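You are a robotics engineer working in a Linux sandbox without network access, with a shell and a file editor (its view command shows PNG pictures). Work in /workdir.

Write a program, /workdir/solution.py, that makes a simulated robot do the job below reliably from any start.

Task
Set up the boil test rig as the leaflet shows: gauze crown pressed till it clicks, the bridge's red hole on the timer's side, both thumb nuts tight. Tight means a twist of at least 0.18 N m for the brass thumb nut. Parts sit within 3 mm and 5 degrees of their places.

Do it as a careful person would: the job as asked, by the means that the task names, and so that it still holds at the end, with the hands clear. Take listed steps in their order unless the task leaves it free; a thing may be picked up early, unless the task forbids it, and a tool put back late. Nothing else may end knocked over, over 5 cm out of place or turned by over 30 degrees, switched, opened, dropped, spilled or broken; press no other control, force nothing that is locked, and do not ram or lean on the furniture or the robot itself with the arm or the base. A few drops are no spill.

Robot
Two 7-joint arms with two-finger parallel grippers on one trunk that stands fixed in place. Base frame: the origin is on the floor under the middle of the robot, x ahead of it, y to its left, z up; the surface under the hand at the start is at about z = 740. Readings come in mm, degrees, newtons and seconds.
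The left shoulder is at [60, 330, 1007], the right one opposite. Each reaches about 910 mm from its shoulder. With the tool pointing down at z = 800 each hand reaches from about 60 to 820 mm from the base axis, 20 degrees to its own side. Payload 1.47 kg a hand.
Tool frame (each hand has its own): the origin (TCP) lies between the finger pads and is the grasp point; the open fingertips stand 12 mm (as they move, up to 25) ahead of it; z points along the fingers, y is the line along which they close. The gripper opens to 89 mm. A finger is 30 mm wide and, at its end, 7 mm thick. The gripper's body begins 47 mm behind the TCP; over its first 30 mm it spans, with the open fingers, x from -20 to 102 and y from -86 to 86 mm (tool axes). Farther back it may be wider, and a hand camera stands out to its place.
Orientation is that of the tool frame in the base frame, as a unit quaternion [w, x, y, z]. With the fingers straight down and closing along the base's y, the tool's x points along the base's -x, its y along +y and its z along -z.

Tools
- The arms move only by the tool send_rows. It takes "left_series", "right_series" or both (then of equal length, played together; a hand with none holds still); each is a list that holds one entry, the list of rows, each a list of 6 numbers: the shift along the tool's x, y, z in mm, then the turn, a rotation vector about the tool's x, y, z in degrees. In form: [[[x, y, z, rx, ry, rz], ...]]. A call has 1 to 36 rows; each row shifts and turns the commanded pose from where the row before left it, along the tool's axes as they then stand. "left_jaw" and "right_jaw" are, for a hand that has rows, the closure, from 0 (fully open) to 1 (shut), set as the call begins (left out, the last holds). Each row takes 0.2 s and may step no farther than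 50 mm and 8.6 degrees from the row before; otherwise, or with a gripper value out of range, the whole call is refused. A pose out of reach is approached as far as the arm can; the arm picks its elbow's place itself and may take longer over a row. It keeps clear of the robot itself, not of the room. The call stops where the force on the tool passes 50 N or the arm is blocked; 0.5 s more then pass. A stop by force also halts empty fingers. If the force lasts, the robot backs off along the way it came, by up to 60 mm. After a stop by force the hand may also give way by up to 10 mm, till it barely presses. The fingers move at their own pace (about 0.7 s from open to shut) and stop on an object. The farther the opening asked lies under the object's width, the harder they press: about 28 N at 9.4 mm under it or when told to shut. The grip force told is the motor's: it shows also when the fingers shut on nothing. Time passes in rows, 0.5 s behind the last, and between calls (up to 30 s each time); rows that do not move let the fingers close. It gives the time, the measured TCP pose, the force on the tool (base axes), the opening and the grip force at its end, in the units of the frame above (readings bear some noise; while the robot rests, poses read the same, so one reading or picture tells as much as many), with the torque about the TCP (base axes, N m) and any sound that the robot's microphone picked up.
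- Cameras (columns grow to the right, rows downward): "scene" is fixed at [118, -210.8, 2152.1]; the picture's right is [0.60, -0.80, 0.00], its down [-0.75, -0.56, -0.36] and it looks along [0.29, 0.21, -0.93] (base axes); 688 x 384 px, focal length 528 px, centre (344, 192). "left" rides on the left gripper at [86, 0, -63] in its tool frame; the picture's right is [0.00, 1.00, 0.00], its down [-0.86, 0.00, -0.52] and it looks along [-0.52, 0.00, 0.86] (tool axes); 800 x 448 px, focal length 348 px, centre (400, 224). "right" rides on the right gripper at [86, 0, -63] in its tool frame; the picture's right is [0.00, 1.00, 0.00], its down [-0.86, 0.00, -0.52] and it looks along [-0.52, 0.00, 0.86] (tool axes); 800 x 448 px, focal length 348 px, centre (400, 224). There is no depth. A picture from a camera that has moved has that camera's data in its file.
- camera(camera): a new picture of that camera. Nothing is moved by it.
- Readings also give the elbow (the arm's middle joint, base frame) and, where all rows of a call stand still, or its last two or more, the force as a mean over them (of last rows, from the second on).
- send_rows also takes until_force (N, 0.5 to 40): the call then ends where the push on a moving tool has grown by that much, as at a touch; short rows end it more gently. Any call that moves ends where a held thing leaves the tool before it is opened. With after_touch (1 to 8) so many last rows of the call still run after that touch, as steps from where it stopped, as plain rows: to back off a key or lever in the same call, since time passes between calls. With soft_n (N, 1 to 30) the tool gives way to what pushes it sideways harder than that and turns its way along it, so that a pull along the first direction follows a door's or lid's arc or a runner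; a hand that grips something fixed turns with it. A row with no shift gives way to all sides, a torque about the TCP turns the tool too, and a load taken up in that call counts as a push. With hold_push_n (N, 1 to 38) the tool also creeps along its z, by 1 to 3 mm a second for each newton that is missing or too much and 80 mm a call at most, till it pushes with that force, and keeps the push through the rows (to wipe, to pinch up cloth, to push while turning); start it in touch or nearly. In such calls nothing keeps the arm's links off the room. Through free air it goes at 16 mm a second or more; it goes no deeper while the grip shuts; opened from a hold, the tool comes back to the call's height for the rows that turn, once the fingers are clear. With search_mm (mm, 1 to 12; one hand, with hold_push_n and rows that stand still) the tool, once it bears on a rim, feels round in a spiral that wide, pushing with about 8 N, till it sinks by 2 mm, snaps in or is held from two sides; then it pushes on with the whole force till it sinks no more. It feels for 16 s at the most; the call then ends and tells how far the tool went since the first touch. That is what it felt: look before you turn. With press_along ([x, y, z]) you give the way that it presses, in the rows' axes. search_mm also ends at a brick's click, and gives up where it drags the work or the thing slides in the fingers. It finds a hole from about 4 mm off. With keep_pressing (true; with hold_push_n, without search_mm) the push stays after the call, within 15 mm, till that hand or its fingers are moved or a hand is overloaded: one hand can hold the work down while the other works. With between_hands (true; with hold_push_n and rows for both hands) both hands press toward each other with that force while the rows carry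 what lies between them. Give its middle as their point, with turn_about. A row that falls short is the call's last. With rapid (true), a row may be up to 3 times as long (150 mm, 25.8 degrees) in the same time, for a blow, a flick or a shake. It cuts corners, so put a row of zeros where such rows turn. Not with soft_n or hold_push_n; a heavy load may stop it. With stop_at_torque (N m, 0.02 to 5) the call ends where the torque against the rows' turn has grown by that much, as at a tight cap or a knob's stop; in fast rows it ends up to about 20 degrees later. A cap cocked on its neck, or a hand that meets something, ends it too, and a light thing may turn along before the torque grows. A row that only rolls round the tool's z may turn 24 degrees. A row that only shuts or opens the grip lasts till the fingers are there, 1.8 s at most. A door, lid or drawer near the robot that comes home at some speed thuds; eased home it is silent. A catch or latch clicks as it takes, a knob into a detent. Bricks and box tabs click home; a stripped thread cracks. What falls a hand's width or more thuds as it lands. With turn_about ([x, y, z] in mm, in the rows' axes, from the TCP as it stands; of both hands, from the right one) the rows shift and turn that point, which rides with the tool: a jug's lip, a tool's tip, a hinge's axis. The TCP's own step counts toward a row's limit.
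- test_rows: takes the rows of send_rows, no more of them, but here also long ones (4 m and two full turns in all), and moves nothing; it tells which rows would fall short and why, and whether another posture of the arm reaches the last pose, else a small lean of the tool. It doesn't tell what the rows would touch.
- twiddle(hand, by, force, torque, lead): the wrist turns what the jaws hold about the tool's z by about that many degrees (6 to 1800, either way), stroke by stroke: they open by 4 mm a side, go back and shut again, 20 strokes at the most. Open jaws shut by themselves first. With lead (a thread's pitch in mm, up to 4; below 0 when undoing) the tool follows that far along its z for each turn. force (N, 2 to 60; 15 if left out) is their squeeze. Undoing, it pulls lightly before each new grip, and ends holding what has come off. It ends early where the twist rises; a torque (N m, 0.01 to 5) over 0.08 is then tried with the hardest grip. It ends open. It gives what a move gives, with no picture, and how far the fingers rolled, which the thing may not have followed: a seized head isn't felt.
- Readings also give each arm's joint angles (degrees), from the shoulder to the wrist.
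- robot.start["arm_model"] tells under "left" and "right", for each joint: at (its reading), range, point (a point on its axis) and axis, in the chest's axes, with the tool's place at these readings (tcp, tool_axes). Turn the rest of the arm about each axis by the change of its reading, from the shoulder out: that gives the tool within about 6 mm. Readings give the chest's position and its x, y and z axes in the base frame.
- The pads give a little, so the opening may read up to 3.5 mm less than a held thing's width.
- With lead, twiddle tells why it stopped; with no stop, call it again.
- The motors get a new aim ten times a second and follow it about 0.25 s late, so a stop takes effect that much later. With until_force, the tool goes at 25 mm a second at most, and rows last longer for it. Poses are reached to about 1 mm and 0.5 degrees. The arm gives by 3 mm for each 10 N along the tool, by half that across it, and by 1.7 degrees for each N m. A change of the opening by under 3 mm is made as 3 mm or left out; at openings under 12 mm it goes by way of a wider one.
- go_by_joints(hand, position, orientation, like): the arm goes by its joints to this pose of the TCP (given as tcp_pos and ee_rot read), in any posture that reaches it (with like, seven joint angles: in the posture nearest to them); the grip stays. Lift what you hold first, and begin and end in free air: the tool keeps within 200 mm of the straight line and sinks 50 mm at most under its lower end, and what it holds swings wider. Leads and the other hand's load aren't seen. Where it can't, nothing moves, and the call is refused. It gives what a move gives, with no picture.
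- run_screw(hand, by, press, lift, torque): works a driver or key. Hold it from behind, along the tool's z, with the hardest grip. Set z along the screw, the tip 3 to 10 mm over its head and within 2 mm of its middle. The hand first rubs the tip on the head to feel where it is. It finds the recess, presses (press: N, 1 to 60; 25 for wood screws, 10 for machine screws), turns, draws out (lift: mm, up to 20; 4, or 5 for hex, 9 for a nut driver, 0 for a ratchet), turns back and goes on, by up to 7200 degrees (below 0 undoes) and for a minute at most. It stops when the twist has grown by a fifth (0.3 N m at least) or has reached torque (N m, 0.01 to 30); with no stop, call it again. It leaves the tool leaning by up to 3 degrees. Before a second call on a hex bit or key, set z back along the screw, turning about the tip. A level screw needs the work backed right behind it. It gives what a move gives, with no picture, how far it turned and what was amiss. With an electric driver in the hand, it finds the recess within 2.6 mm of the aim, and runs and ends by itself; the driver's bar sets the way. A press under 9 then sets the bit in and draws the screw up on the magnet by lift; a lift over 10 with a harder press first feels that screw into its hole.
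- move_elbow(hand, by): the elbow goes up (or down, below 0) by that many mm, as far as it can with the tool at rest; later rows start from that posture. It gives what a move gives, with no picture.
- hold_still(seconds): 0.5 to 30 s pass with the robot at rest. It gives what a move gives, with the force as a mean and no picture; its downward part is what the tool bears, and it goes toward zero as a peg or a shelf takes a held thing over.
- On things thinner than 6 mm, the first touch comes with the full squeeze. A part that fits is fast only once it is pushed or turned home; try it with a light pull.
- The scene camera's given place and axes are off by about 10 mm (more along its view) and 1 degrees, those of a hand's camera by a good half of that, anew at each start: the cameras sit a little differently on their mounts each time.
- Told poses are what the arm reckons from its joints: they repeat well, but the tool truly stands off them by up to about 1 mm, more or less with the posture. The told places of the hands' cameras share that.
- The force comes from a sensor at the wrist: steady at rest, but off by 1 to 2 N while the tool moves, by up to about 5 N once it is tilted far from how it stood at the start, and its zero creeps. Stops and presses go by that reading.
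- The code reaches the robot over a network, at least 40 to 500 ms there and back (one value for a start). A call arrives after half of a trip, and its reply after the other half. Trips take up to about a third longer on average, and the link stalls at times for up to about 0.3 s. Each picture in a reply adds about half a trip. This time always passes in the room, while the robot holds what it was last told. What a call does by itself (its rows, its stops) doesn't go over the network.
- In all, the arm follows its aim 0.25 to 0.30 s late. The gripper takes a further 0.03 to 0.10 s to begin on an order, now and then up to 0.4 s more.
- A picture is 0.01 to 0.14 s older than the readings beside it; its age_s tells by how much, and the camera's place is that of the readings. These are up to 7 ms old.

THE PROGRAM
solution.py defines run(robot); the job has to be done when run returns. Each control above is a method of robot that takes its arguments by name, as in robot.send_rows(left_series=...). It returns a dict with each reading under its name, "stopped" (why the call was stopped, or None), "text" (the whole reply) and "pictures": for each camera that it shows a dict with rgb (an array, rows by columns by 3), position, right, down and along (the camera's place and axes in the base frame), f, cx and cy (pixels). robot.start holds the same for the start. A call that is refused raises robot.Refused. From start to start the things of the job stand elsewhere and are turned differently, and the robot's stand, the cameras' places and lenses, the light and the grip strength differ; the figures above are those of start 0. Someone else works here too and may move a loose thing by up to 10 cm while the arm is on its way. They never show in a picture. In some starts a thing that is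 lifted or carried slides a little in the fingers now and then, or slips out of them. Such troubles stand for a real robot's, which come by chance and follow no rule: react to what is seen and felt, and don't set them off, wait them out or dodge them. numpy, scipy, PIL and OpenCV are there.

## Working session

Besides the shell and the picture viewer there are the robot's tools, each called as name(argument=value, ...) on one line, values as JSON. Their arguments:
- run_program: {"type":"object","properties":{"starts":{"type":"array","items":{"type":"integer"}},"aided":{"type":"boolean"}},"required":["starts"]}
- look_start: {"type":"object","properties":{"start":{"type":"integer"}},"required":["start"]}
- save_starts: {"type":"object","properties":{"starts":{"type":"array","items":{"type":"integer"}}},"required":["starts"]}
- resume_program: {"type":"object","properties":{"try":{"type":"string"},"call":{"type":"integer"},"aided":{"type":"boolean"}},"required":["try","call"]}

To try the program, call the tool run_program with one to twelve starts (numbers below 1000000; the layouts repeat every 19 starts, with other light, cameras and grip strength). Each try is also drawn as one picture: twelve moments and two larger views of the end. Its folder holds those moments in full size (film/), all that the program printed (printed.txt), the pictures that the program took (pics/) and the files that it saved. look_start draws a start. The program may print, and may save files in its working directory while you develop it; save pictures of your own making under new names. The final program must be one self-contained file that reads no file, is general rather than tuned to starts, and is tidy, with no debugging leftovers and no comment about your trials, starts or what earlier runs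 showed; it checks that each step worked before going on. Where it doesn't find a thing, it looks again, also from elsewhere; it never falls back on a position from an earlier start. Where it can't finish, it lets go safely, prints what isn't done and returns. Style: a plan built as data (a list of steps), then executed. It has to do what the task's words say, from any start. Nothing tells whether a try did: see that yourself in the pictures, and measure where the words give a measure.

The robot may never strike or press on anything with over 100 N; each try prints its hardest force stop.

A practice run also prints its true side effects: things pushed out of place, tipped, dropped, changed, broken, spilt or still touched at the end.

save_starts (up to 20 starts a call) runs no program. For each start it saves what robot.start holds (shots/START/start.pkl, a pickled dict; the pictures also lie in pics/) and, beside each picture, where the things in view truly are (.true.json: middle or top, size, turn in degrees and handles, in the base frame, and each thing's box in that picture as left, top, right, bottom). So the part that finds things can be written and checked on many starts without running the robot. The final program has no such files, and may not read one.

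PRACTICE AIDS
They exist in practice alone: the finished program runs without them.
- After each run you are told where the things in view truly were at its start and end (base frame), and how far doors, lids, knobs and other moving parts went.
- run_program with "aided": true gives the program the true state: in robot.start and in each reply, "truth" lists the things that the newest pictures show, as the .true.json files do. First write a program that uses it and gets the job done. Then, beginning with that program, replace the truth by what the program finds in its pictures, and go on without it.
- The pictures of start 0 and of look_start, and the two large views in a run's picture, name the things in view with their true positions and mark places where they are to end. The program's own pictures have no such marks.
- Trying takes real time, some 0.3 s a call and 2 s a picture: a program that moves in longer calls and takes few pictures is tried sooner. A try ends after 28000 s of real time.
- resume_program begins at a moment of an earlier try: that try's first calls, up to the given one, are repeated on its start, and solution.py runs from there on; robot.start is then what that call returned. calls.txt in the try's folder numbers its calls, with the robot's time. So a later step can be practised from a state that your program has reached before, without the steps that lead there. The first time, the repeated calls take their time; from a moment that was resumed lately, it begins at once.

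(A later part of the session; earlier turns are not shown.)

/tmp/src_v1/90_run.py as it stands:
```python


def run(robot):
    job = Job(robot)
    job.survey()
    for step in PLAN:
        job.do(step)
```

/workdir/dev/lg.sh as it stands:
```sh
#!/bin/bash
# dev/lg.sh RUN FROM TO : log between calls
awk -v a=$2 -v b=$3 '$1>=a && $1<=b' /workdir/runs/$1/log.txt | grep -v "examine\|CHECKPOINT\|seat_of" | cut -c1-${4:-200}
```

```bash
cd /workdir; python3 dev/moves.py 026_start31 026_start34 026_start35 | head -80; for r in 31 34 35; do echo == $r; head -20 runs/026_start$r/printed.txt | cut -c1-200; grep CHECKPOINT runs/026_start$r/log.txt | cut -c1-60 | tr '\n' ';'; done; cat dev/harness.py
```

```text
026_start31
   nut calls 391-415 [  0.  95. 164.] -> [  0.  96. 157.] yaw +152 tilt 0>0
   nut calls 459-485 [  0. -95. 164.] -> [  0. -94. 157.] yaw +151 tilt 0>0
   post calls 576-583 [  0. -94.  79.] -> [  0. -93.  83.] yaw +0 tilt 0>1
   bridge calls 576-583 [  0.  -0. 145.] -> [  0.   3. 147.] yaw +0 tilt 0>1
   blue calls 576-583 [  0.  -0. 121.] -> [  0.   3. 123.] yaw +0 tilt 0>1
   red calls 576-583 [  1. -48. 110.] -> [  0. -44. 113.] yaw +0 tilt 0>1
   nut calls 576-583 [  0.  95. 157.] -> [  0.  98. 157.] yaw +0 tilt 0>1
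   nut calls 576-583 [  0. -94. 157.] -> [  0. -91. 161.] yaw +0 tilt 0>1
026_start34
   nut calls 401-426 [ -1.  94. 163.] -> [ -1.  94. 156.] yaw +157 tilt 0>0
   post calls 586-593 [ -1. -95.  78.] -> [ -1. -94.  82.] yaw +0 tilt 0>1
   bridge calls 586-593 [ -1.   0. 144.] -> [ -1.   2. 146.] yaw +0 tilt 0>1
   blue calls 571-593 [  0.  -1. 120.] -> [ -1.   2. 122.] yaw +0 tilt 0>1
   red calls 586-593 [  0. -46. 109.] -> [ -1. -45. 112.] yaw +0 tilt 0>1
   nut calls 586-593 [ -1.  94. 156.] -> [ -1.  97. 157.] yaw +0 tilt 0>1
   nut calls 586-596 [ -1. -95. 156.] -> [ -1. -92. 160.] yaw +0 tilt 0>1
026_start35
   red calls 192-194 [-210. -279.   -6.] -> [-208. -276.   -7.] yaw +0 tilt 88>88
   pot calls 330-332 [ 9. -1. 85.] -> [ 18. -24. 103.] yaw -7 tilt 0>40
   pot calls 332-334 [ 18. -24. 103.] -> [-47. -74.  40.] yaw +92 tilt 40>93
   pot calls 334-339 [-47. -74.  40.] -> [-101.  -57.   36.] yaw -8 tilt 93>86
== 31
calls 588 sim 1776 real 2137 cpu 263
  72 CHECKPOINT 0;  95 CHECKPOINT 1; 118 CHECKPOINT 2; 141 CHECKPOINT 3; 171 CHECKPOINT 4; 194 CHECKPOINT 5; 222 CHECKPOINT 6; 247 CHECKPOINT 7; 273 CHECKPOINT 8; 299 CHECKPOINT 9; 322 CHECKPOINT 10; 344 CHECKPOINT 11; 366 CHECKPOINT 12; 417 CHECKPOINT 13; 487 CHECKPOINT 14; 532 CHECKPOINT 15; 561 CHECKPOINT 16;== 34
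calls 597 sim 1674 real 2141 cpu 276
  74 CHECKPOINT 0; 101 CHECKPOINT 1; 123 CHECKPOINT 2; 151 CHECKPOINT 3; 182 CHECKPOINT 4; 207 CHECKPOINT 5; 230 CHECKPOINT 6; 256 CHECKPOINT 7; 280 CHECKPOINT 8; 305 CHECKPOINT 9; 328 CHECKPOINT 10; 350 CHECKPOINT 11; 372 CHECKPOINT 12; 428 CHECKPOINT 13; 504 CHECKPOINT 14; 529 CHECKPOINT 15; 571 CHECKPOINT 16;== 35
lid on the pot: the lid does not show in its seat
lid on the pot: the lid does not show in its seat
lid on the pot: no hand can get at the lid
lid on the pot: no hand can get at the lid
lid on the pot: the lid is not to be found
lid on the pot: no hand can get at the lid
lid on the pot: no hand can get at the lid
lid on the pot: no hand can get at the lid
lid on the pot: no hand can get at the lid
calls 681 sim 1828 real 2051 cpu 433
  74 CHECKPOINT 0; 101 CHECKPOINT 1; 128 CHECKPOINT 2; 150 CHECKPOINT 3; 179 CHECKPOINT 4; 203 CHECKPOINT 5; 228 CHECKPOINT 6;

# ================= dev harness
import pickle as _pk, time as _tm, traceback as _tb, sys as _sys, os as _os, re as _re
np.set_printoptions(precision=1,suppress=True,linewidth=250)
_log=open('log.txt','w');_S=dict(n=0,depth=0,t0=_tm.time(),pics=[],job=None,t=0,truth=None,sup=[])
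_NAMES={'cream heat pad':'pad','blue burner cup':'cup','black felt wick':'wick','tall mesh pot stand':'stand','tapered test pot':'pot','vented test pot lid':'lid','half windscreen':'screen','square post':'post','thermometer bridge':'bridge','blue dial thermometer':'blue','red dial thermometer':'red','yellow timer':'timer','gauze crown':'crown','brass thumb nut':'nut'}
def _say(*a): _log.write(_re.sub(r'(?<=\S) +',' ',('%4d %s'%(_S['n'],' '*_S['depth'])+' '.join(map(str,a)))).replace('[ ','[')+'\n');_log.flush()
_print=print
def print(*a):
    _say('PRINT',*a)
    if a[0]!='Done:': _print(*[str(x)[:160] for x in a])
    _S.setdefault('said',[]).append(a)
    if _S['said'][-4:]==[a]*4: raise KeyboardInterrupt
def _vec(T): return np.r_[T[:3,3],turn_of(T[:3,:3])]
def _err(name,T):
    s=SHAPES[name].skin;c=carry(_S['job'].arms[0].rig@T,(s.min(0)+s.max(0))/2);ts=[t for t in _S['truth'] or [] if _NAMES.get(t['name'])==name]
    if not ts: return ''
    t=min(ts,key=lambda t:np.linalg.norm(c-t['centre']));return 'err%s t%.0f/%d'%((c-t['centre']).round(1),angle(T[:3,2],Z),t['tilt'])
def _fmt(v):
    if isinstance(v,np.ndarray): return str(_vec(v)) if v.shape==(4,4) else str(v) if v.size<9 else 'arr%s'%(v.shape,)
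    if isinstance(v,(float,np.floating)): return '%.2f'%v
    if isinstance(v,list) and v and type(v[0]).__name__=='View': return '%dviews'%len(v)
    if isinstance(v,(tuple,list)): return '('+' '.join(_fmt(x) for x in v[:8])+')'
    n=type(v).__name__
    if n=='Thing': return '<%s %s t%.0f>'%(v.name,v.middle.round(1),angle(v.pose[:3,2],Z))
    if n=='Arm': return v.hand
    if n=='Step': return repr(v.text[:14])
    if n=='Move':
        R=(inverse(v.thing.pose)@v.take)[:3,:3]
        return 'Move(%s %s c%.1f w%.0f p%.0f lean%.0f/%.0f %s)'%(v.arm.hand,v.thing.name,v.cost,v.width,np.degrees(np.arctan2(-R[2,0],-R[2,2])),angle(v.take[:3,2],-Z),angle(v.leave[:3,2],-Z),'seat' if v.seats else 'STAGE')
    return n if n in('View','Job','Search','Shape') else str(v)
class _Proxy:
    def __init__(s,r): s.r=r;s.start=r.start;s.Refused=r.Refused
    def __getattr__(s,name):
        def call(**kw):
            _S['n']+=1
            try: r=getattr(s.r,name)(**kw)
            except s.r.Refused as e: _say('REFUSED',name,e);raise
            _S['t']=r.get('time',_S['t'])
            if name=='camera':
                h=kw['camera'];a=[a for a in _S['job'].arms if a.hand==h][0];p=dict(r['pictures'][h]);p.pop('rgb');_S['truth']=r.get('truth')
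                _S['pics'].append(dict(n=_S['n'],hand=h,pic=p,truth=r.get('truth'),tool=a.tool,width=a.width,rig=a.rig,mount=a.camera.mount,wood=a.camera.wood,load=a.load and a.load.name,hold=a.hold,things=[(t.name,t.pose,t.loose) for t in _S['job'].things]))
                return r
            h=_S['h']=kw.get('hand') or ('left' if 'left_series' in kw else 'right' if 'right_series' in kw else _S['h']);a=[a for a in _S['job'].arms if a.hand==h][0]
            extra=[_re.sub(r' \((left|right) hand\): the force on the tool changed by as much.*',' TOUCH',x)[:400] for x in r['text'].split('\n') if x and not x.startswith(('left_','right_','chest','time')) and 'joints allow a turn' not in x]
            opts={k:(np.round(v,2) if k!='hand' else v) for k,v in kw.items() if 'series' not in k and k not in('position','orientation','like','press_along','hand')}
            if h+'_tcp_pos' in r and (opts.keys()-{h+'_jaw'} or extra or r['stopped'] or len(kw.get(h+'_series',[[]])[0])<2 or VERBOSE):
                _say('.',h[0],name.replace('send_rows',''),*['%s=%s'%kv for kv in opts.items()],'p',carry(inverse(a.rig),r[h+'_tcp_pos']).round(1),'F',np.array(r[h+'_contact_force']),'w',r[h+'_grip_width'],r[h+'_grasp_force'],*extra,*(['STOPPED=',r['stopped'],'T',r[h+'_ft_torque']] if name=='twiddle' else []),*(['J',r[h+'_joint angles']] if VERBOSE else []))
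            return r
        return call
def _trace(cls,name,before=False,post=None):
    f=getattr(cls,name,None)
    if f is None: return
    def g(*a,**k):
        args=' '.join(_fmt(x) for x in a[1:])
        if before: _say('>',name,args,'[%.0fs/%.0fs]'%(_S['t'],_tm.time()-_S['t0']))
        _S['depth']+=1;_S['sup']=[];r=None
        try: r=f(*a,**k)
        finally:
            _S['depth']-=1
            if not before or r is not None or post: _say('<',name,'' if before or post else args,_fmt(r) if r is not None and type(r).__name__!='View' else '',post(*a) if post else '',*_S['sup'][:7]);_S['sup']=[]
        return r
    setattr(cls,name,g)
_support=support
def support(shape,T,views,scene=()):
    r=_support(shape,T,views,scene);f=_sys._getframe(1)
    while f.f_code.co_name.startswith('<'): f=f.f_back
    if f.f_code.co_name in('take','calibrate'): _say('support','%.2f/%d'%r,_vec(T)[:3])
    elif f.f_code.co_name not in('belief','best','notice'): _S['sup'].append('%.2f'%r[0]+('/%d'%r[1])*(not _S['sup']))
    return r
VERBOSE=False;RESUME=None;STOP=None
for _n in 'do take lay insert survey review tighten press'.split(): _trace(Job,_n,True)
_trace(Job,'calibrate',True,lambda j,a:'%s %s'%(_vec(a.rig),_vec(inverse(a.camera.told)@a.camera.mount)))
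_trace(Job,'locate',False,lambda j,t:_fmt(t)+_err(t.name,t.pose))
_trace(Job,'examine',False,lambda j,t,v:'')
_trace(Job,'inspect',False,lambda j,a,**k:'%s %s'%(_vec(inverse(a.hold)),_err(a.load.name,a.tool@a.hold)))
_trace(Job,'check',False,lambda j,a,t,s:_fmt(t)+' off %.1f %.1f '%apart(nearest_alike(t.name,s.pose,t.pose),t.pose)+_err(t.name,t.pose))
for _n in 'seat_of lower catch'.split(): _trace(Job,_n,False,lambda *a:'')
_sw=Job.swing_to
def _swing(job,arm,goal,*a,**k):
    try: return _sw(job,arm,goal,*a,**k)
    except Trouble: _say('SWING FAILED goal',_vec(goal),'at',_vec(arm.tool),'J',arm.reading('joint angles'),'want',arm.solve(goal[None],30)[0][0],arm.reply['text'][:300].replace('\n',' | '));raise
Job.swing_to=_swing
def _checkpoint(job,k):
    _pk.dump(dict(k=k,n=_S['n'],things=[(t.name,t.pose,t.loose,t.clicked) for t in job.things],arms=[dict({f:getattr(a,f) for f in('rig','zero','pivots','axes','tip')},mount=a.camera.mount,wood=a.camera.wood,reply={x:y for x,y in a.reply.items() if x!='pictures'}) for a in job.arms]),open('ck%d.pkl'%k,'wb'))
    _pk.dump(_S['pics'],open('pics.pkl','wb'));_say('CHECKPOINT',k)
_init=Job.__init__
def _newinit(s,robot):
    _S['job']=s
    if RESUME: robot.start=_pk.load(open('/workdir/shots/0/start.pkl','rb'))
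    _init(s,robot)
Job.__init__=_newinit
_survey=Job.survey
def _newsurvey(job):
    if not RESUME:
        _survey(job);_say(*[_fmt(t) for t in job.things[3:]]);return True
    c=_pk.load(open('/workdir/runs/'+RESUME,'rb'));_S['n']=c['n'];_S['k0']=c['k']
    job.things=[Thing(*t) for t in c['things']]
    for a,d in zip(job.arms,c['arms']):
        a.camera.mount=d.pop('mount');a.camera.wood=d.pop('wood');a.__dict__.update(d)
    return True
_unfold=Job.unfold
Job.unfold=lambda job: RESUME or _unfold(job)
Job.survey=_newsurvey
_do=Job.do
def _newdo(job,step):
    k=PLAN.index(step)
    if k<_S.get('k0',0): return
    _checkpoint(job,k)
    if k==STOP: raise KeyboardInterrupt
    return _do(job,step)
Job.do=_newdo
_run=run
def run(robot):
    try: _run(_Proxy(robot))
    except KeyboardInterrupt: pass
    except BaseException: _say(_tb.format_exc());_print('EXC',_tb.format_exc()[-300:])
    _pk.dump(_S['pics'],open('pics.pkl','wb'));_print('calls',_S['n'],'sim %.0f real %.0f cpu %.0f'%(_S['t'],_tm.time()-_S['t0'],_tm.process_time()))
```

```bash
cd /workdir; cat src/50_bench.py src/90_run.py
```

```text
# ---------------------------------------------------------------- the bench: what lies where, and ways over it

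LOOSE = ("bridge", "post", "post", "timer", "nut", "nut", "cup", "wick", "crown", "lid", "pad", "blue", "red",
         "pot", "stand", "screen", "screen")
THERMOMETERS = ("blue", "red")
AREA, WIDE_AREA = ((-300, -470), (180, 470)), ((-400, -580), (240, 580))
SURE = .32                     # the belief from which a thing counts as found
ROOMY = 20.0                   # the room that a hand and its load need for an unguarded move
LEAN = 24                      # how far a hand may lean to get higher where it is at the end of its reach
TALLEST, ALOFT = 105.0, 240.0  # heights of the tool that clear a thing which may lie anywhere, and the whole rig
# For the left hand; the right one mirrors them. Lookouts: place in the base frame, yaw, pitch.
LOOKOUTS = (((400, 230, 1080), 20, -8), ((480, 80, 1080), 0, -8), ((480, 330, 1080), 0, 0))
PARKING = ((300, 540, 1050), 70, 0)
# Views of the board: point looked at, yaw, pitch.
OVERVIEWS = (((-170, 330), 30, -20), ((20, 300), 30, -10), ((-10, 280), 100, -15), ((-180, 200), 180, -20),
             ((-20, 230), 265, -15))


@dataclass(eq=False)
class Thing:
    name: str
    pose: np.ndarray
    loose: bool = True       # it has yet to go into the rig
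    clicked: bool = False    # it has snapped on
    lost: bool = False       # its pose is only a guess

    @property
    def shape(self):
        return SHAPES[self.name]

    @property
    def middle(self):
        return middles_of(self.shape, self.pose)


def aimed(point, distance, R):
    """Tool poses from which the camera looks at a point."""
    return pose(R, point - R @ (LENS + distance * GAZE))


class Bench:
    """The robot's knowledge of the things, with the ways to look at them and to move among them."""

    def __init__(self, robot):
        self.arms = [Arm(robot, "right"), Arm(robot, "left")]
        self.things = []

    def scene(self, *but):
        return [(thing.shape, thing.pose) for thing in self.things if thing not in but]

    def obstacles(self, *but):
        points = np.vstack([np.zeros((0, 3))] + [carry(T, shape.skin) for shape, T in self.scene(*but)])
        points = points[points[:, 2] > ground(points) + .1]
        return thinned(points[np.argsort(-points[:, 2])], 3.5)

    def room(self, arm, tools, *widths):
        """How far the load, and the hand at some openings, keep from everything else at each tool pose."""
        points, gaps = thinned(self.obstacles(arm.load), 8), [np.full(len(tools), 30.0)]
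        for width in widths:
            gaps += clearance(tools, gripper_boxes(width), points, 30.0)
        if arm.load:
            held, shape = tools @ arm.hold, arm.load.shape
            skin = thinned(np.vstack([shape.hull, shape.skin]), 8) @ held[:, :3, :3].swapaxes(1, 2) + held[:, None, :3, 3]
            beside = cKDTree(points).query(skin, distance_upper_bound=30)[0]
            gaps.append(np.minimum(beside, skin[..., 2] - ground(skin)).min(1))
        if any(thing.lost for thing in self.things):
            gaps.append(tools[:, 2, 3] - TALLEST)
        return np.min(gaps, 0)

    def station(self, arm, place, yaw, pitch):
        return inverse(arm.rig) @ pose(facing(arm.side * yaw, pitch), np.multiply(place, (1, arm.side, 1)))

    def park(self, arm):
        goal = self.station(arm, *PARKING)
        if apart(arm.tool, goal)[0] > 10:
            self.swing_to(arm, goal)

    def travel(self, arm, goal, width=None):
        """Takes a hand to a pose, with the other one out of its way."""
        self.park(self.arms[arm is self.arms[0]])
        self.swing_to(arm, goal, width)

    def way_over(self, arm, goal, widths, lowest):
        """Rows by evenly turning joints from above the tool to above a goal, no higher than needed."""
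        start, ways = arm.tool, []
        for height in np.arange(max(min(start[2, 3], goal[2, 3]), lowest), max(start[2, 3], goal[2, 3], 360) + 1, 20):
            ends = np.array([arm.nearest(shift(max(height - T[2, 3], 0) * Z) @ T, LEAN) for T in (start, goal)])
            joints, short = arm.solve(ends, 30)
            if short.max() < 2:
                legs = [self.room(arm, np.array([T, *line(T, end, 12)]), *widths) for T, end in zip((start, goal), ends)]
                narrowest = [leg.min() + max(ROOMY + 4 - leg[0], 0) for leg in legs]
                ways.append((min(*narrowest, *self.room(arm, arm.forward(np.linspace(*joints, 40))[0], *widths)), joints))
                if ways[-1][0] > ROOMY:
                    break
        if not ways:
            raise Trouble(f"the {arm.hand} arm does not reach that far")
        joints = max(ways, key=lambda way: way[0])[1]
        dense = arm.forward(np.linspace(*joints, 11))[0]
        rows = int(10 * (np.array([apart(*pair) for pair in zip(dense, dense[1:])]) / (42, 7)).max()) + 2
        return list(arm.forward(np.linspace(*joints, rows))[0])

    def swing_to(self, arm, goal, width=None):
        """Up, over and down. An empty arm that has twisted is set right on the way."""
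        if arm.overstretched:
            arm.fold(arm.nearest(arm.tool))
        refold = arm.twisted and not arm.load
        widths = [arm.width] if width is None else np.linspace(arm.width, width, 3)
        over = self.way_over(arm, goal, widths, ALOFT if refold else BENCH_Z)
        up = line(arm.tool, over[0], 30) + over[:1] if apart(arm.tool, over[0])[0] > 3 else []
        down = over[-1:] + line(over[-1], goal, 30) if apart(over[-1], goal)[0] > 3 else [goal]
        stopped = arm.send(up + over[1:] + down * (not refold), width)
        if refold and not stopped:
            arm.fold(over[-1])
            stopped = arm.send(down)
        if not stopped and max(apart(arm.tool, goal)) > 6:
            stopped = arm.move(goal, 10, until_force=8)
        if stopped or max(apart(arm.tool, goal)) > 6:
            raise Trouble(stopped or f"the {arm.hand} hand did not get where it was sent")

    def glance(self, arm, tool):
        """A view from a pose, or from as near to it as the arm reaches."""
        self.travel(arm, arm.nearest(tool), OPEN)
        return arm.view()

    def find_plate(self, arm):
        """Moves an arm's idea of the rig's frame to where its camera sees the plate."""
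        spots = spots_in((450, -250, 0), (850, 250, 1), 10) * (1, 1, 0) + PLATE_HEIGHT * Z
        poses = pose(spin(Z, np.arange(-24, 25, 6))[:, None], spots).reshape(-1, 4, 4)
        for lookout in LOOKOUTS:
            view = self.glance(arm, self.station(arm, *lookout))
            T, belief = Search("plate", [view]).best([inverse(arm.rig) @ poses], False)
            if belief > .25:
                return arm.reframe(pose(spin(Z, turn_of(T[:3, :3])[2]), T[:3, 3] * (1, 1, 0)), [view])
        raise Trouble("the base plate is not to be seen")

    def calibrate(self, arm):
        """Learns the camera's mount and the plate's pose from views all round it and one light touch."""
        plate, views = SHAPES["plate"], self.find_plate(arm)
        board = spots_in((*BOARD[0], BOARD_Z - 1), (*BOARD[1], BOARD_Z + 1))
        board = board[views[0].sees(board, ()) & (ground(board) == BOARD_Z)]
        arm.camera.wood = np.median(sample(views[0].rgb, views[0].project(board)[0]), 0)
        views += [self.glance(arm, pose(facing(arm.side * yaw), 190 * Z)) for yaw in (0, 85, 170, 255)]
        sightings = [Search("plate", [view]).near(np.eye(4), False)[0] for view in views]
        views = arm.reframe(calibrate(views, sightings), views)
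        views += [self.glance(arm, pose(facing(arm.side * yaw), 85 * Z)) for yaw in (255, 170, 0, 85)]
        over = pose(facing(arm.side * 90), (FRAME_AT[0], -arm.side * FRAME_AT[1], 45))
        self.travel(arm, shift(45 * Z) @ over, 0)
        arm.move(over)
        if not arm.move(shift(-35 * Z) @ over, 3, until_force=3):
            raise Trouble("the plate is not where it was seen")
        height = carry(arm.tool, [(x, 0, finger_reach(0)) for x in (-11, 11)])[:, 2].min()
        arm.move(shift(45 * Z) @ over)
        for reaches, face in (((8, 5, 3, 2), height), ((3, 2, 1.5), 0)):
            sightings = [fit(plate, np.eye(4), [view], (), reaches, (4, .6)) for view in views]
            views = arm.reframe(calibrate(views, sightings, face), views)
        if support(plate, np.eye(4), views)[0] < .3:
            raise Trouble("the camera does not show the plate clearly")
        return views[:5]

    def overview(self, arm):
        return [self.glance(arm, aimed((x, arm.side * y, BOARD_Z), 350, facing(arm.side * yaw, pitch)))
                for (x, y), yaw, pitch in OVERVIEWS]

    def unfold(self):
        for arm in self.arms:
            arm.fold(self.station(arm, *LOOKOUTS[0]))

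    def survey(self):
        """Finds the rig, the leaflet and all the parts."""
        high, views, self.things = [], [], []
        for arm in self.arms:
            high += self.calibrate(arm)
            views += self.overview(arm)
        self.things = [Thing("plate", np.eye(4), False), Thing("board", np.eye(4), False)]
        feet = spots_in((100, -120, BENCH_Z - 1), (260, 120, BENCH_Z + 1))
        cards = pose(spin(Z, np.arange(-30, 31, 2))[:, None] @ spin(Y, 30), feet).reshape(-1, 4, 4)
        self.things.append(Thing("leaflet", Search("leaflet", high, self.scene()).best([cards], False)[0], False))
        for name in LOOSE:
            tilts = RESTS[name][0] if name in (*THERMOMETERS, "screen") else (0,)
            T, belief = Search(name, views, self.scene()).best(guesses(name, spots_in(*AREA), tilts))
            self.things.append(Thing(name, T, lost=belief < SURE))
        for thing in self.things:
            if thing.lost:
                self.locate(thing)
        return True

    def review(self):
        """Looks over the whole board again, and for each loose thing that is not where it was."""
        views = [view for arm in self.arms for view in self.overview(arm)]
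        for thing in self.things:
            if thing.loose and Search(thing.name, views, self.scene(thing)).near(thing.pose)[1] < SURE:
                self.locate(thing)

    def look_round(self, arm, thing, count, distances=(150, 200, 260)):
        """Views of a thing from different sides, where little hides it; the hand stays higher than it."""
        R = facing(*np.array(list(product(range(0, 360, 20), (-20, -5, 12, 28)))).T)
        tools = np.vstack([aimed(thing.middle, distance + thing.shape.radius, R) for distance in distances])
        costs = arm.strain(tools) / 2 + np.repeat(distances, len(R)) / 110
        points = carry(thing.pose, thing.shape.hull[:24])
        usable = np.isfinite(costs) & (tools[:, 2, 3] > points[:, 2].max() + 30)
        if not usable.any():
            return []
        tools, costs = tools[usable], costs[usable] + np.where(self.room(arm, tools[usable], OPEN) > ROOMY + 2, 0, np.inf)
        eyes = tools[:, :3, :3] @ LENS + tools[:, :3, 3]
        costs -= 3 * unit(eyes - thing.middle) @ thing.pose[:3, :3] @ thing.shape.front
        near = [(shape, inverse(T)) for shape, T in self.scene(thing)
                if np.linalg.norm(middles_of(shape, T) - thing.middle) < shape.radius + 120]
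        for k in np.flatnonzero(np.isfinite(costs)):
            costs[k] += 4 * np.any([shape.hides(carry(back, points), carry(back, eyes[k])) for shape, back in near], 0).mean()
        views = []
        while len(views) < count and np.isfinite(costs).any():
            k = np.argmin(costs + angle(tools[:, :3, 0], arm.tool[:3, 0]) / 200)
            views.append(self.glance(arm, tools[k]))
            costs += 4 * np.exp(-(angle(eyes - thing.middle, eyes[k] - thing.middle) / 30) ** 2)
        return views

    def arm_for(self, thing):
        return self.arms[int(thing.middle[1] + self.arms[0].rig[1, 3] > 0)]

    def examine(self, thing, views):
        """The best pose close to where a thing is thought to be, and the belief in it."""
        if not views:
            return thing.pose, 0
        search, middle = Search(thing.name, views, self.scene(thing)), thing.middle[:2]
        resting = guesses(thing.name, spots_in(middle - 20, middle + 20, 5), RESTS[thing.name][0])
        found = search.near(thing.pose), search.best(resting, gap=5)
        T, belief = search.choose(*(T for T, belief in found if belief > max(found[0][1], found[1][1]) - .09))
        in_rig = ground(middles_of(thing.shape, T)) == 0
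        return T, max(belief, in_rig * (support(thing.shape, T, views, search.scene)[0] - .12))

    def locate(self, thing):
        """Gives close views of a loose thing, or none; if it is gone, looks around there and then all over."""
        home, views, spots = thing.middle[:2], [], spots_in(*WIDE_AREA)
        for reach in (0, 150, 250, 1000, 1000):
            if reach == 150:
                views += self.look_round(self.arm_for(thing), thing, 3, (290, 340))
            elif reach == 250:
                views += [view for arm in self.arms for view in self.overview(arm)]
            if reach:
                around = spots[np.linalg.norm(spots - home, axis=1) < reach]
                thing.pose = Search(thing.name, views, self.scene(thing)).best(guesses(thing.name, around, RESTS[thing.name][0]))[0]
            close = self.look_round(self.arm_for(thing), thing, 3)
            T, belief = self.examine(thing, close)
            thing.lost = belief < SURE
            if not thing.lost:
                thing.pose = T
                return close
            views += close
        return []

    def notice(self, thing, views):
        """Looks for each loose neighbour of a thing that is missing from the views; it may now be in the way."""
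        for other in self.things:
            if other.loose and not other.lost and 0 < np.linalg.norm((other.middle - thing.middle)[:2]) < 260:
                scene = self.scene(other)
                seen = fit(other.shape, other.pose, views, scene, (3, 2, 1.5), (1, 1))
                share, count = support(other.shape, seen, views, scene)
                if share < .22 and count > 50:
                    self.locate(other)


def run(robot):
    job, todo = Job(robot), list(PLAN)
    try:
        job.unfold()
        job.persist("finding the parts", job.survey)
        while todo:
            job.do(todo[0])
            print("Done:", todo.pop(0).text)
    except (Trouble, robot.Refused) as trouble:
        print(f"Gave up: {trouble}. Not done:", "; ".join(step.text for step in todo))
    try:
        job.recover()
        for arm in job.arms:
            job.park(arm)
    except (Trouble, robot.Refused) as trouble:
        print(f"The hands could not be cleared: {trouble}")
```

```bash
cd /workdir; dev/lg.sh 026_start31 561 590 220 | head -50; dev/lg.sh 026_start34 571 600 220 | head -50
```

```text
 561 < check <red [0.7 -48. 154.4] t0> off 1.3 0.1 err[-0.4 0.1 0.3] t0/0 0.34/247 0.34 0.34 0.65 0.64 0.65
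 561 PRINT Done: red thermometer in the red hole
 561 > do 'timer in its f' [1706s/2078s]
 567 < locate 3views <timer [-74.5 -185.5 -0.6] t1>err[0.2 -0.3 0.6] t1/0
 567 > take Move(right timer c7.5 w30 p-45 lean45/45 seat) [1720s/2091s]
 569 support 0.58/146 [-74.7 -185.2 -9.7]
 570 . r until_force=5 p [-74.7 -192.8 24. ] F [0.9 -0.4 0.2] w 42.4 0.2
 571 . r right_jaw=0.78 p [-73.8 -193.5 24.6] F [0.6 -0.4 1.2] w 30.0 26.1
 572 < inspect [-0. -8.3 34.2 -100.7 -101. -41.8] err[-0.2 0. 0.6] t0/0 0.54/132 0.53 0.53 0.35 0.52 0.43 0.31
 573 . r until_force=12 p [-74.2 -193.1 54.1] F [0.6 -0.7 -0.1] w 30.0 26.7
 574 < inspect [-0. -8.3 34.2 -100.7 -101. -41.8] err[0.4 -0.6 1.1] t0/0 0.58/132 0.55 0.55 0.27 0.51 0.49 0.36
 574 > insert Move(right timer c7.5 w30 p-45 lean45/45 seat) 'timer in its f' [1732s/2104s]
 576 < inspect [-0. -8.3 34.2 -100.7 -101. -41.8] err[1. -0.2 0.3] t0/0 0.56/132 0.54 0.53 0.52 0.32 0.19
 577 . r until_force=3.0 p [-53.2 -98.1 34.7] F [0.7 -0.7 0.8] w 30.0 27.0 stopped in row 9 TOUCH
 577 < lower 0.45 
 578 . r right_jaw=0.58 p [-53.3 -98.1 34.7] F [0.4 -0.6 0.3] w 38.0 0.0
 581 . r go_by_joints p [-68. -94.6 359.8] F [0.4 -0.1 -0.6] w 88.8 0.0
 585 . r go_by_joints p [-61.7 -136.3 280.1] F [0.4 -0.5 -0.1] w 88.8 0.1
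 587 < check <timer [-53.7 -89.6 10.1] t0> off 1.3 0.1 err[-0.8 -0.4 1.3] t0/0 0.46/146 0.46 0.36 0.40 0.45 0.40 0.40
 587 PRINT Done: timer in its frame
 571 < check <red [0.9 -46. 154. ] t0> off 1.0 0.2 err[0.5 -0.6 0.3] t0/0 0.31/256 0.31 0.31 0.45 0.59 0.45
 571 PRINT Done: red thermometer in the red hole
 571 > do 'timer in its f' [1608s/2082s]
 577 < locate 3views <timer [-64.5 -174.6 -1.6] t0>err[0.4 0.8 -0.1] t0/0
 577 > take Move(right timer c8.3 w30 p-45 lean45/45 seat) [1622s/2095s]
 579 support 0.55/148 [-63.8 -175.1 -10.7]
 580 . r until_force=5 p [-58.9 -180.9 23.9] F [-0.1 -0.8 0.7] w 42.1 0.0
 581 . r right_jaw=0.78 p [-58.9 -181. 24. ] F [0. -0.8 1.1] w 30.0 19.7
 582 < inspect [-0.1 -7.7 34.5 -100.6 -101. -41.8] err[0.1 -0.6 0.1] t1/0 0.59/133 0.60 0.61 0.54 0.51 0.31 0.42
 583 . r until_force=12 p [-58.9 -181.2 53.9] F [-0.5 -0.8 0.2] w 30.0 20.6
 584 < inspect [-0.1 -7.7 34.5 -100.6 -101. -41.8] err[1.1 0.2 -0. ] t1/0 0.60/133 0.61 0.63 0.52 0.51 0.58 0.28
 584 > insert Move(right timer c8.3 w30 p-45 lean45/45 seat) 'timer in its f' [1633s/2106s]
 586 < inspect [-0.1 -7.7 34.5 -100.6 -101. -41.8] err[0.7 -0. 0. ] t0/0 0.62/133 0.60 0.62 0.35 0.39 0.35 0.36
 587 . r until_force=3.0 p [-53.1 -98.2 34.4] F [-0.6 -0.6 1.6] w 30.0 20.0 stopped in row 9 TOUCH
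 587 < lower -0.15 
 588 . r right_jaw=0.6 p [-53.1 -98.1 34.4] F [-0.3 -0.4 1.1] w 35.9 0.0
 591 . r go_by_joints p [-50.8 -93.7 319.5] F [0.1 -0.8 0.5] w 88.8 0.1
 596 < check <timer [-52.3 -90.6 9.5] t0> off 0.9 0.3 err[1.5 -0.1 1. ] t0/0 0.55/363 0.46 0.55 0.55 0.53 0.56 0.53
 596 PRINT Done: timer in its frame
```

```bash
cd /workdir; dev/lg.sh 026_start35 203 345 220 | head -120
```

```text
 203 < check <stand [0.2 -0.3 34.5] t0> off 0.3 0.2 err[-0. 0.1 -0.6] t0/0 0.56/556 0.46 0.46 0.46 0.52 0.46 0.45
 203 PRINT Done: mesh stand round the burner
 203 > do 'pot on the sta' [488s/904s]
 208 . r go_by_joints p [-31.4 -244.4 239.9] F [0. 0.2 -0.1] w 88.6 0.0
 212 < locate 3views <pot [-182.4 -189.5 15.7] t0>err[-1.2 0.4 0.2] t0/0
 212 > take Move(right pot c1.1 w63 p14 lean14/14 seat) [515s/931s]
 214 support 0.59/302 [-182.4 -189.8 -9.9]
 215 . r until_force=5 p [-180.9 -189.9 48.4] F [-0.1 0.6 0.2] w 75.6 0.0
 216 . r right_jaw=0.41 p [-180.9 -189.9 48.6] F [0. 0.8 0.3] w 62.3 19.7
 217 < inspect [1.3 0.3 58.4 175.1 23.3 -21.8] err[-0.7 0.7 0.4] t0/0 0.65/278 0.67 0.64 0.50 0.67 0.37 0.30
 218 . r until_force=12 p [-180.8 -190.1 78.4] F [0. 0.7 -0.4] w 62.3 20.0
 219 < inspect [1.3 0.3 58.4 175.1 23.3 -21.8] err[-0.6 0.5 0.2] t0/0 0.65/278 0.67 0.65 0.67 0.40 0.42 0.34
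 219 > insert Move(right pot c1.1 w63 p14 lean14/14 seat) 'pot on the sta' [532s/949s]
 221 < inspect [1.3 0.3 58.4 175.1 23.3 -21.8] err[-1.1 0.7 -0. ] t1/1 0.64/278 0.63 0.63 0.47 0.36 0.28 0.38
 222 . r until_force=3.0 p [2.3 -0.3 114.6] F [0.3 0.7 0.9] w 62.3 19.4 stopped in row 9 TOUCH
 222 < lower -0.98 
 223 . r right_jaw=0.15 p [2.2 -0.3 114.6] F [0. 0.7 0.7] w 76.0 0.0
 228 < check <pot [1.3 -1. 82.2] t0> off 1.5 0.7 err[-0.1 -0.5 0.7] t0/0 0.62/569 0.63 0.62 0.63 0.64 0.63 0.63
 228 PRINT Done: pot on the stand
 228 > do 'lid on the pot' [548s/975s]
 234 < locate 3views <lid [-207.8 -366.4 -3.4] t0>err[0.2 0.5 0.1] t0/0
 234 > take Move(right lid c1.5 w17 p14 lean14/14 seat) [569s/994s]
 236 . r go_by_joints p [-197.2 -375.7 240.3] F [0.4 0.3 0.2] w 29.5 0.1
 238 support 0.55/185 [-207.8 -366.1 -10. ]
 239 . r until_force=5 p [-204.5 -368.7 26.8] F [0.3 0.4 0. ] w 29.5 0.0
 240 . r right_jaw=0.92 p [-204.6 -369.1 26.7] F [0.1 0.5 0.1] w 17.3 18.4
 241 < inspect [4.4 -2.7 37.5 -169.1 45.3 21. ] err[-0.6 1. -0.7] t0/0 0.51/152 0.57 0.57 0.52 0.56 0.25 0.45
 242 . r until_force=12 p [-204.2 -369.5 57. ] F [0.1 0.3 -0.1] w 17.3 18.5
 243 < inspect [4.4 -2.7 37.5 -169.1 45.3 21. ] err[-1.2 0.6 -0.4] t0/0 0.57/152 0.57 0.57 0.56 0.54 0.39 0.28
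 243 > insert Move(right lid c1.5 w17 p14 lean14/14 seat) 'lid on the pot' [588s/1013s]
 245 < inspect [4.4 -2.7 37.5 -169.1 45.3 21. ] err[-0.7 1.3 -0.2] t0/0 0.59/152 0.59 0.60 0.59 0.59 0.50 0.51
 246 . r until_force=3.0 p [3.3 -6.1 145.1] F [0. 0.7 0.5] w 17.3 18.6 stopped in row 9 TOUCH
 246 < lower -1.97 
 247 . r right_jaw=0.7 p [3.3 -6.1 145. ] F [0.2 0.6 0. ] w 27.4 0.1
 252 < check <lid [1.1 -2.3 114.7] t0> off 3.0 0.3 err[-0. 0.1 0.2] t0/0 0.22/320 0.23 0.23 0.60 0.43 0.60
 252 PRINT lid on the pot: the lid does not show in its seat
 254 . r go_by_joints p [-2.9 -25.6 240.6] F [0.2 0.9 -0.1] w 88.6 0.0
 260 < locate 3views <lid [1.3 -2.6 115.1] t0>err[0.1 -0.2 0.6] t0/0
 293 . r go_by_joints p [-266.4 -488.6 288.5] F [-0.1 0.7 0.1] w 88.6 0.0
 294 . r p [-265.8 -489.8 287.5] F [0. 0.6 0.3] w 88.6 0.0
 296 . l go_by_joints p [-177.3 325.6 244.6] F [-0.9 -0.7 0.6] w 88.9 0.0
 297 . l p [-177.3 325.7 244.9] F [-0.9 -0.9 0.5] w 88.9 0.1
 308 . l go_by_joints p [122.4 179.8 240.5] F [-0.5 0.2 0. ] w 88.9 0.0
 315 . l go_by_joints p [141.3 136.5 240.2] F [-0.3 0.7 -0.1] w 88.9 0.0
 323 . l left_jaw=0.0 p [36.7 341.3 136.4] F [-0.6 0.2 0.8] w 88.9 0.1
 324 < locate 3views <screen [53.6 250. 33.3] t0>err[0.2 0.9 -0. ] t0/0
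 324 > take Move(right lid c0.1 w17 p0 lean0/0 seat) [835s/1293s]
 327 support 0.66/162 [0.9 -2.8 108.5]
 328 . r until_force=5 p [0.8 -3.6 144.7] F [0.4 0.5 0.2] w 30.2 0.1
 329 . r right_jaw=0.92 p [0.9 -3.7 145.1] F [0.4 0.6 0.4] w 17.3 19.7
 330 < inspect [-0.1 -0.5 36.6 142.7 109.5 -0. ] err[0.2 0.3 0.6] t0/0 0.57/135 0.58 0.58 0.57 0.53 0.58 0.51
 331 . r until_force=12 p [1. -3.4 175.5] F [0.1 0.7 -0.5] w 17.3 20.1
 332 < inspect [-0.1 -0.5 36.6 142.7 109.5 -0. ] err[-0.7 -0.4 1. ] t0/0 0.56/135 0.59 0.58 0.59 0.33 0.44 0.39
 332 > insert Move(right lid c0.1 w17 p0 lean0/0 seat) 'lid on the pot' [859s/1314s]
 334 < inspect [-0.1 -0.5 36.6 142.5 109.3 0. ] err[0. 0.1 0.4] t1/1 0.50/135 0.56 0.57 0.56 0.41 0.51 0.37
 335 . r until_force=3.0 p [0.9 -1.4 142.2] F [0.3 0.6 0.1] w 17.3 19.5
 335 < lower -3.98 
 336 . r right_jaw=0.7 p [0.9 -1.4 142.4] F [0.3 0.5 0.3] w 27.4 0.0
 341 . r go_by_joints p [-7.6 49.2 240.3] F [0.5 0.6 0.3] w 88.9 0.1
 343 < check <lid [0. 0.1 116.4] t0> off 0.3 0.1 err[-2.2 1.6 53.9] t0/0 0.20/337 0.20 0.20 0.18 0.19 0.20
 343 PRINT lid on the pot: the lid does not show in its seat
```

```bash
cd /workdir; cat src/40_arm.py src/45_grips.py
```

```text
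# ---------------------------------------------------------------- arms

DOWN = np.diag([-1.0, 1.0, -1.0])    # fingers straight down, the camera on the robot's side
OPEN, LENS, GAZE = 88.9, np.array([86.0, 0, -63]), unit(np.array([-.52, 0, .86]))
APPROACH = 40.0                      # how far the hand comes and leaves along its fingers
PLATE_HEIGHT = 762.0                 # a first guess, till a hand has touched the plate
JOINT_LIMITS = np.array([(-80, -80, -30, 37, -110, 12, -168), (85, 100, 30, 160, 110, 160, 168)], float)


class Trouble(Exception):
    """A step did not go as planned; it is tried again from what is then seen."""


def facing(yaw, pitch=0.0):
    return spin(Z, yaw) @ spin(Y, -np.asarray(pitch, float)) @ DOWN


def line(A, B, gap):
    """Poses from A to B, without A, no farther apart than a row may step."""
    distance, turn = apart(A, B)
    count = int(max(distance / gap, turn / 7.5)) + 1
    return [blend(A, B, (k + 1) / count) for k in range(count)]


class Arm:
    """One arm with its hand and camera. Poses are given in the rig's frame."""

    def __init__(self, robot, hand):
        self.robot, self.hand, self.side = robot, hand, 1 if hand == "left" else -1
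        self.reply, self.rig = robot.start, shift(PLATE_HEIGHT * Z)
        self.camera = Camera(robot.start["pictures"][hand], self.rig @ self.tool)
        self.load = self.hold = None    # the thing in the hand, and its pose in the tool frame
        model = robot.start["arm_model"][hand]
        chest = pose(np.transpose(robot.start["chest axes"]), robot.start["chest position"])
        self.zero, self.pivots = np.array(model["at"]), carry(chest, model["point"])
        self.axes = unit(np.array(model["axis"]) @ chest[:3, :3].T)
        self.tip = chest @ pose(Rotation.from_matrix(np.transpose(model["tool_axes"])).as_matrix(), model["tcp"])

    def reading(self, name):
        return np.array(self.reply[f"{self.hand}_{name}"])

    @property
    def tool(self):
        R = Rotation.from_quat(np.roll(self.reading("ee_rot"), -1)).as_matrix()
        return inverse(self.rig) @ pose(R, self.reading("tcp_pos"))

    @property
    def width(self):
        return float(self.reading("grip_width"))

    @property
    def gripping(self):
        return self.reading("grasp_force") > .5 and self.width > 1.5

    @property
    def twisted(self):
        """Whether the upper arm has rolled away from the posture with the elbow up."""
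        return abs(self.reading("joint angles")[2]) > JOINT_LIMITS[1, 2]

    @property
    def overstretched(self):
        """Whether the elbow has gone through straight, from where rows do not bring it back."""
        return self.reading("joint angles")[3] < 24

    def forward(self, joints):
        """Tool poses for rows of joint angles, with a point on each joint's axis and its direction."""
        T, pivots, axes = np.tile(inverse(self.rig), (len(joints), 1, 1)), [], []
        for pivot, axis, angles in zip(self.pivots, self.axes, (joints - self.zero).T):
            pivots.append(T[:, :3, :3] @ pivot + T[:, :3, 3])
            axes.append(T[:, :3, :3] @ axis)
            T = T @ swing(spin(axis, angles), pivot)
        return T @ self.tip, np.stack(pivots, 1), np.stack(axes, 1)

    def solve(self, goals, rounds=14):
        """Joint angles with the elbow up that come closest to the goals, and how far they fall short."""
        reach, turn = (self.rig @ goals)[:, :2, 3] - self.pivots[0, :2], -(self.rig @ goals)[:, :2, 0]
        bearing, yaw = (self.side * np.degrees(np.arctan2(v[:, 1], v[:, 0])) for v in (reach, turn))
        joints = np.tile([0.0, 25, 0, 95, 0, 70, 0], (len(goals), 1))
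        joints[:, 0], joints[:, 6] = -bearing, (yaw - bearing) % 360 - 180
        for _ in range(rounds):
            T, pivots, axes = self.forward(joints)
            twist = Rotation.from_matrix(goals[:, :3, :3] @ T[:, :3, :3].swapaxes(1, 2)).as_rotvec()
            error = np.c_[goals[:, :3, 3] - T[:, :3, 3], 200 * twist]
            J = np.dstack([np.cross(axes, T[:, None, :3, 3] - pivots), 200 * axes])
            J[:, 2] = 0
            J[:, 3] *= (joints[:, 3:4] > JOINT_LIMITS[0, 3]) | ((J[:, 3] * error).sum(1, keepdims=True) > 0)
            step = np.degrees(np.linalg.solve(J @ J.swapaxes(1, 2) + 60 * np.eye(7), J @ error[..., None])[..., 0])
            joints += step / np.maximum(1, np.abs(step).max(1, keepdims=True) / 35)
            joints[:, 6] = (joints[:, 6] + 180) % 360 - 180
            joints[:, :6] = np.clip(joints[:, :6], *JOINT_LIMITS[:, :6])
        return joints, np.linalg.norm(error, axis=1)

    def nearest(self, goal, lean=0, limit=300):
        """The goal, leaned outward and then drawn towards the shoulder, as far as needed for the arm to reach it."""
        inward = unit((carry(inverse(self.rig), self.pivots[1]) - goal[:3, 3]) * (1, 1, 0))
        leaned = swing(spin(np.cross(Z, inward), np.arange(lean + 1)), goal[:3, 3]) @ goal
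        goals = np.vstack([leaned, shift(np.multiply.outer(np.arange(0, limit, 6), inward)) @ leaned[-1]])
        return goals[np.argmax(self.solve(goals, 20)[1] < .5)]

    def strain(self, goals):
        """A cost of each goal that grows towards the joints' limits and the other arm; infinite out of reach."""
        if not len(goals):
            return np.zeros(0)
        joints, short = self.solve(goals)
        room = np.minimum(joints - JOINT_LIMITS[0], JOINT_LIMITS[1] - joints)
        across = np.maximum(-self.side * (self.rig @ goals)[:, 1, 3], 0)
        costs = 3 * np.exp(-np.abs(room[:, 3:]) / 10).sum(1) + (across / 140) ** 2
        return np.where((short < .5) & (room[:, 6] > 0) & (across < 280), costs, np.inf)

    def send(self, poses, width=None, **options):
        """Sends the tool through poses that are a row apart, keeping them in reach. Tells why it stopped, if it did."""
        if width is not None:
            options[f"{self.hand}_jaw"] = float(np.clip(1 - width / OPEN, 0, 1))
        poses = [self.nearest(T, limit=36) if short > .5 else T for T, short in zip(poses, self.solve(np.array(poses), 20)[1])]
        for first in range(0, len(poses), 36):
            chain = np.array([self.tool, *poses[first:first + 36]])
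            steps = inverse(chain[:-1]) @ chain[1:]
            rows = np.c_[steps[:, :3, 3], turn_of(steps[:, :3, :3])].round(3)
            self.reply = self.robot.send_rows(**{f"{self.hand}_series": [rows.tolist()]}, **options)
            if self.reply["stopped"]:
                break
        return self.reply["stopped"]

    def move(self, goal, gap=25, **options):
        return self.send(line(self.tool, goal, gap), **options)

    def grip(self, width):
        """Sets the fingers, and waits till they are there or have shut on something."""
        self.send([self.tool], width)
        for _ in range(2):
            if self.width < width - 2.5 or (self.width > width + 2.5 and not self.gripping):
                self.send([self.tool] * 2)

    def weigh(self):
        """The force that pulls the tool down at rest."""
        self.reply = self.robot.hold_still(seconds=1.5)
        return -self.reading("contact_force")[2]

    def fold(self, goal):
        """Goes by the joints into the posture with the elbow up, from whichever the arm is in."""
        T = self.rig @ goal
        self.reply = self.robot.go_by_joints(
            hand=self.hand, position=T[:3, 3].tolist(), like=self.solve(goal[None], 40)[0][0].tolist(),
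            orientation=np.roll(Rotation.from_matrix(T[:3, :3]).as_quat(), 1).tolist())

    def view(self):
        picture = self.robot.camera(camera=self.hand)["pictures"][self.hand]
        return View(picture, self.camera, self.tool, self.width)

    def reframe(self, T, views):
        """Takes a pose as the rig's frame from now on; gives the views in it."""
        self.rig = self.rig @ T
        return [view.within(T) for view in views]


# ---------------------------------------------------------------- grips

SPREADS = (13, 10, 8, 6)    # how much wider than a thing the fingers may open round it


@dataclass
class Grips:
    """Ways to hold a thing: tool poses in its frame, its width there, and costs for any use and for seating it."""
    poses: np.ndarray
    widths: np.ndarray
    costs: np.ndarray
    snags: np.ndarray


SLIGHT = (0, 4, -4, 8, -8, 14, -14, 22, -22, 32, -32, 45, -45)
ALL_ROUND = (*SLIGHT, 180, *(sign * pitch for pitch in range(60, 180, 15) for sign in (1, -1)))


def pinches(width, band, depths, places=((0, 0, 0),), pitches=ALL_ROUND, slides=(0,), snag=lambda pitch: 0):
    """Grips on a band of heights, at places (x, y, yaw); the fingertips reach so deep into the band."""
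    rows = []
    for (x, y, yaw), pitch, depth, slide in product(places, pitches, depths, slides):
        R = facing(yaw, pitch)
        z = band[1] - depth / 2 if abs(pitch) <= 90 else band[0] + depth / 2
        tcp = (x, y, z) + R @ (slide, 0, max(depth / 2, 6 * abs(R[2, 0])) - finger_reach(width))
        if not slide or abs(R[2, 0]) > .3:
            rows.append((pose(R, tcp), width, .5 * depths.index(depth) + abs(slide) / 12, snag(pitch)))
    return rows


def round_about(yaws, radius=0.0):
    """Places round an axis, where the fingers close along the radius; the camera on either side."""
    return [(*(radius * spin(Z, yaw)[:2, 0]), yaw + turn) for yaw in yaws for turn in (90, -90)]


def thermometer_grips(length):
    """Across the dial, best so that the camera sees the tip; only for shifting it, by the stem or the dial's faces."""
    rows = pinches(34, (length - 12, length), (11,), slides=(0, 8, -8), snag=lambda pitch: 9 * (-70 < pitch < -15))
    for back, pitch, side in product((34, 48, 62), (80, 92, 120, 135), (1, -1)):
        R = facing(0, side * pitch)
        rows.append((pose(R, (length - back) * Z + (3.8 - finger_reach(4)) * R[:, 2]), 4, 1.5, np.inf))
    for side, slide in product((1, -1), (0, 7, -7)):
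        R = np.c_[side * Y, side * Z, X]
        rows.append((pose(R, (-7.5 - finger_reach(12), slide, length - 6)), 12, 1 + abs(slide) / 12, np.inf))
    return rows


def grips_on(name, rows):
    """A grip is better near the thing's middle, and for seating when that lies beyond the fingers in the picture."""
    poses, widths, costs, snags = (np.array(column, float) for column in zip(*rows))
    middles = middles_of(SHAPES[name], inverse(poses))
    pads = (poses @ shift(20 * Z))[:, :3, 3]
    levers = np.linalg.norm((pads - SHAPES[name].middle)[:, :2], axis=1)
    return Grips(poses, widths, costs + levers / 40, snags + np.maximum(middles[:, 0] - 10, 0) / 20)


GRIPS = {name: grips_on(name, rows) for name, rows in {
    "pad": pinches(57.8, (0, 12), (6.5, 5), slides=(0, 10, -10)),
    "cup": pinches(52.4, (3, 16.3), (10, 8.5), slides=(0, 10, -10)),
    "wick": pinches(43, (0, 22), (9.4, 7.9), slides=(0, 8, -8)),
    "crown": pinches(52.6, (0, 16), (11, 8), slides=(0, 10, -10)),
    "stand": pinches(73, (0, 63), (28, 17), round_about(range(0, 91, 15))),
    "pot": pinches(62.6, (0, 58.4), (20, 13), round_about(range(45, 136, 15))),
    "lid": pinches(17, (9, 24.2), (12, 9), pitches=SLIGHT),
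    "screen": pinches(3, (0, 84), (16, 11, 8), round_about(range(-70, 71, 20), 58.7)),
    "post": pinches(13.8, (0, 140), (34, 22)),
    "bridge": pinches(29.8, (0, 9.8), (7.5, 6), list(product((0,), (22, -22, 40, -40, 58, -58), (90, -90))), SLIGHT),
    "nut": pinches(29.6, (5.9, 15), (9, 7), pitches=(2, -2, 6, -6, *ALL_ROUND), snag=lambda pitch: (pitch / 6) ** 2),
    "blue": thermometer_grips(94),
    "red": thermometer_grips(116),
    "timer": pinches(29.6, (0, 18), (11, 8), round_about([0]), slides=(0, 9, -9))
             + pinches(43.6, (0, 18), (11, 8), round_about([90]), slides=(0, 9, -9)),
}.items()}


def clearance(tools, boxes, points, far):
    """How far the boxes of a hand keep from the points (up to far), and from the ground, at each tool pose."""
    corners = np.array([list(product(*box.T)) for box in boxes]).reshape(-1, 3)
    world = corners @ tools[:, :3, :3].swapaxes(1, 2) + tools[:, None, :3, 3]
    points = points[((points > world.min((0, 1)) - far) & (points < world.max((0, 1)) + far)).all(1)]
    origin, cell = corners.min(0) - far - 16, 8.0
    near = np.zeros(((corners.max(0) + far + 24 - origin) // cell).astype(int), bool)
    for lo, hi in ((boxes + [[-far], [far]] - origin) // cell).astype(int):
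        near[lo[0]:hi[0] + 1, lo[1]:hi[1] + 1, lo[2]:hi[2] + 1] = True
    back, gaps = inverse(tools @ shift(origin)).astype(np.float32), np.full(len(tools), far)
    points, boxes = points.T.astype(np.float32), (boxes - origin).astype(np.float32)
    for part in np.array_split(np.arange(len(tools)), len(tools) * points.shape[1] // 100000 + 1):
        local = back[part, :3, :3] @ points + back[part, :3, 3:]
        cells = (np.clip(local[:, k] / cell, 0, size - 1).astype(np.int32) for k, size in enumerate(near.shape))
        owner, index = np.nonzero(near[tuple(cells)])
        np.minimum.at(gaps, part[owner], outside_boxes(local[owner, :, index], boxes).min(0))
    return gaps, (world[..., 2] - ground(world)).min(1)


def approaching(width):
    """The room that the hand takes when it comes along its fingers."""
    return gripper_boxes(min(width, OPEN)) - [APPROACH * Z, 0 * Z]


def opening(tool, width, obstacles):
    """The opening round a thing that leaves the most room both inside and outside the fingers."""
    def margin(spread):
        return min(spread / 2, clearance(tool[None], approaching(width + spread), obstacles, 8.0)[0][0] + spread / 100)
    return min(width + max(SPREADS, key=margin), OPEN)


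def turns_of(name):
    """Turns about its z that leave a thing as it is."""
    return pose(spin(Z, np.arange(0, 360, RESTS[name][1] or 15)))


def handling(arm, name, T, grips, obstacles, rise):
    """What each grip costs on a thing at T that has to rise or sink there, and the best tool pose for it."""
    tools = T @ turns_of(name) @ grips.poses[:, None]
    lean = angle(tools[..., :3, 2], -Z)
    costs = np.where(lean < 66, (lean / 30) ** 2, np.inf)
    for lift in (0, rise):
        alive = np.isfinite(costs)
        costs[alive] += arm.strain(shift(lift * Z) @ tools[alive]) / 2
    own = carry(T, SHAPES[name].skin[::len(SHAPES[name].skin) // 500 + 1])
    for width in np.unique(grips.widths):
        shut, opened = gripper_boxes(width), approaching(width + min(SPREADS))
        tests = ((opened, obstacles, 0), (shut[2:], own, 0), (opened, own, 0), (shut, obstacles, 0),
                 (shut, obstacles, min(rise, 40) / 2), (shut, obstacles, min(rise, 40)))
        for boxes, points, lift in tests:
            alive = np.isfinite(costs) & (grips.widths == width)[:, None]
            if alive.any():
                gap, height = clearance(shift(lift * Z) @ tools[alive], boxes, points, 8.0)
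                tight = (points is obstacles) * ((1 - gap / 8) ** 2 + np.exp(-height / 2))
                costs[alive] += np.where(np.minimum(gap, height) > .8, tight, np.inf)
    return costs.min(1), tools[np.arange(len(tools)), costs.argmin(1)]
```

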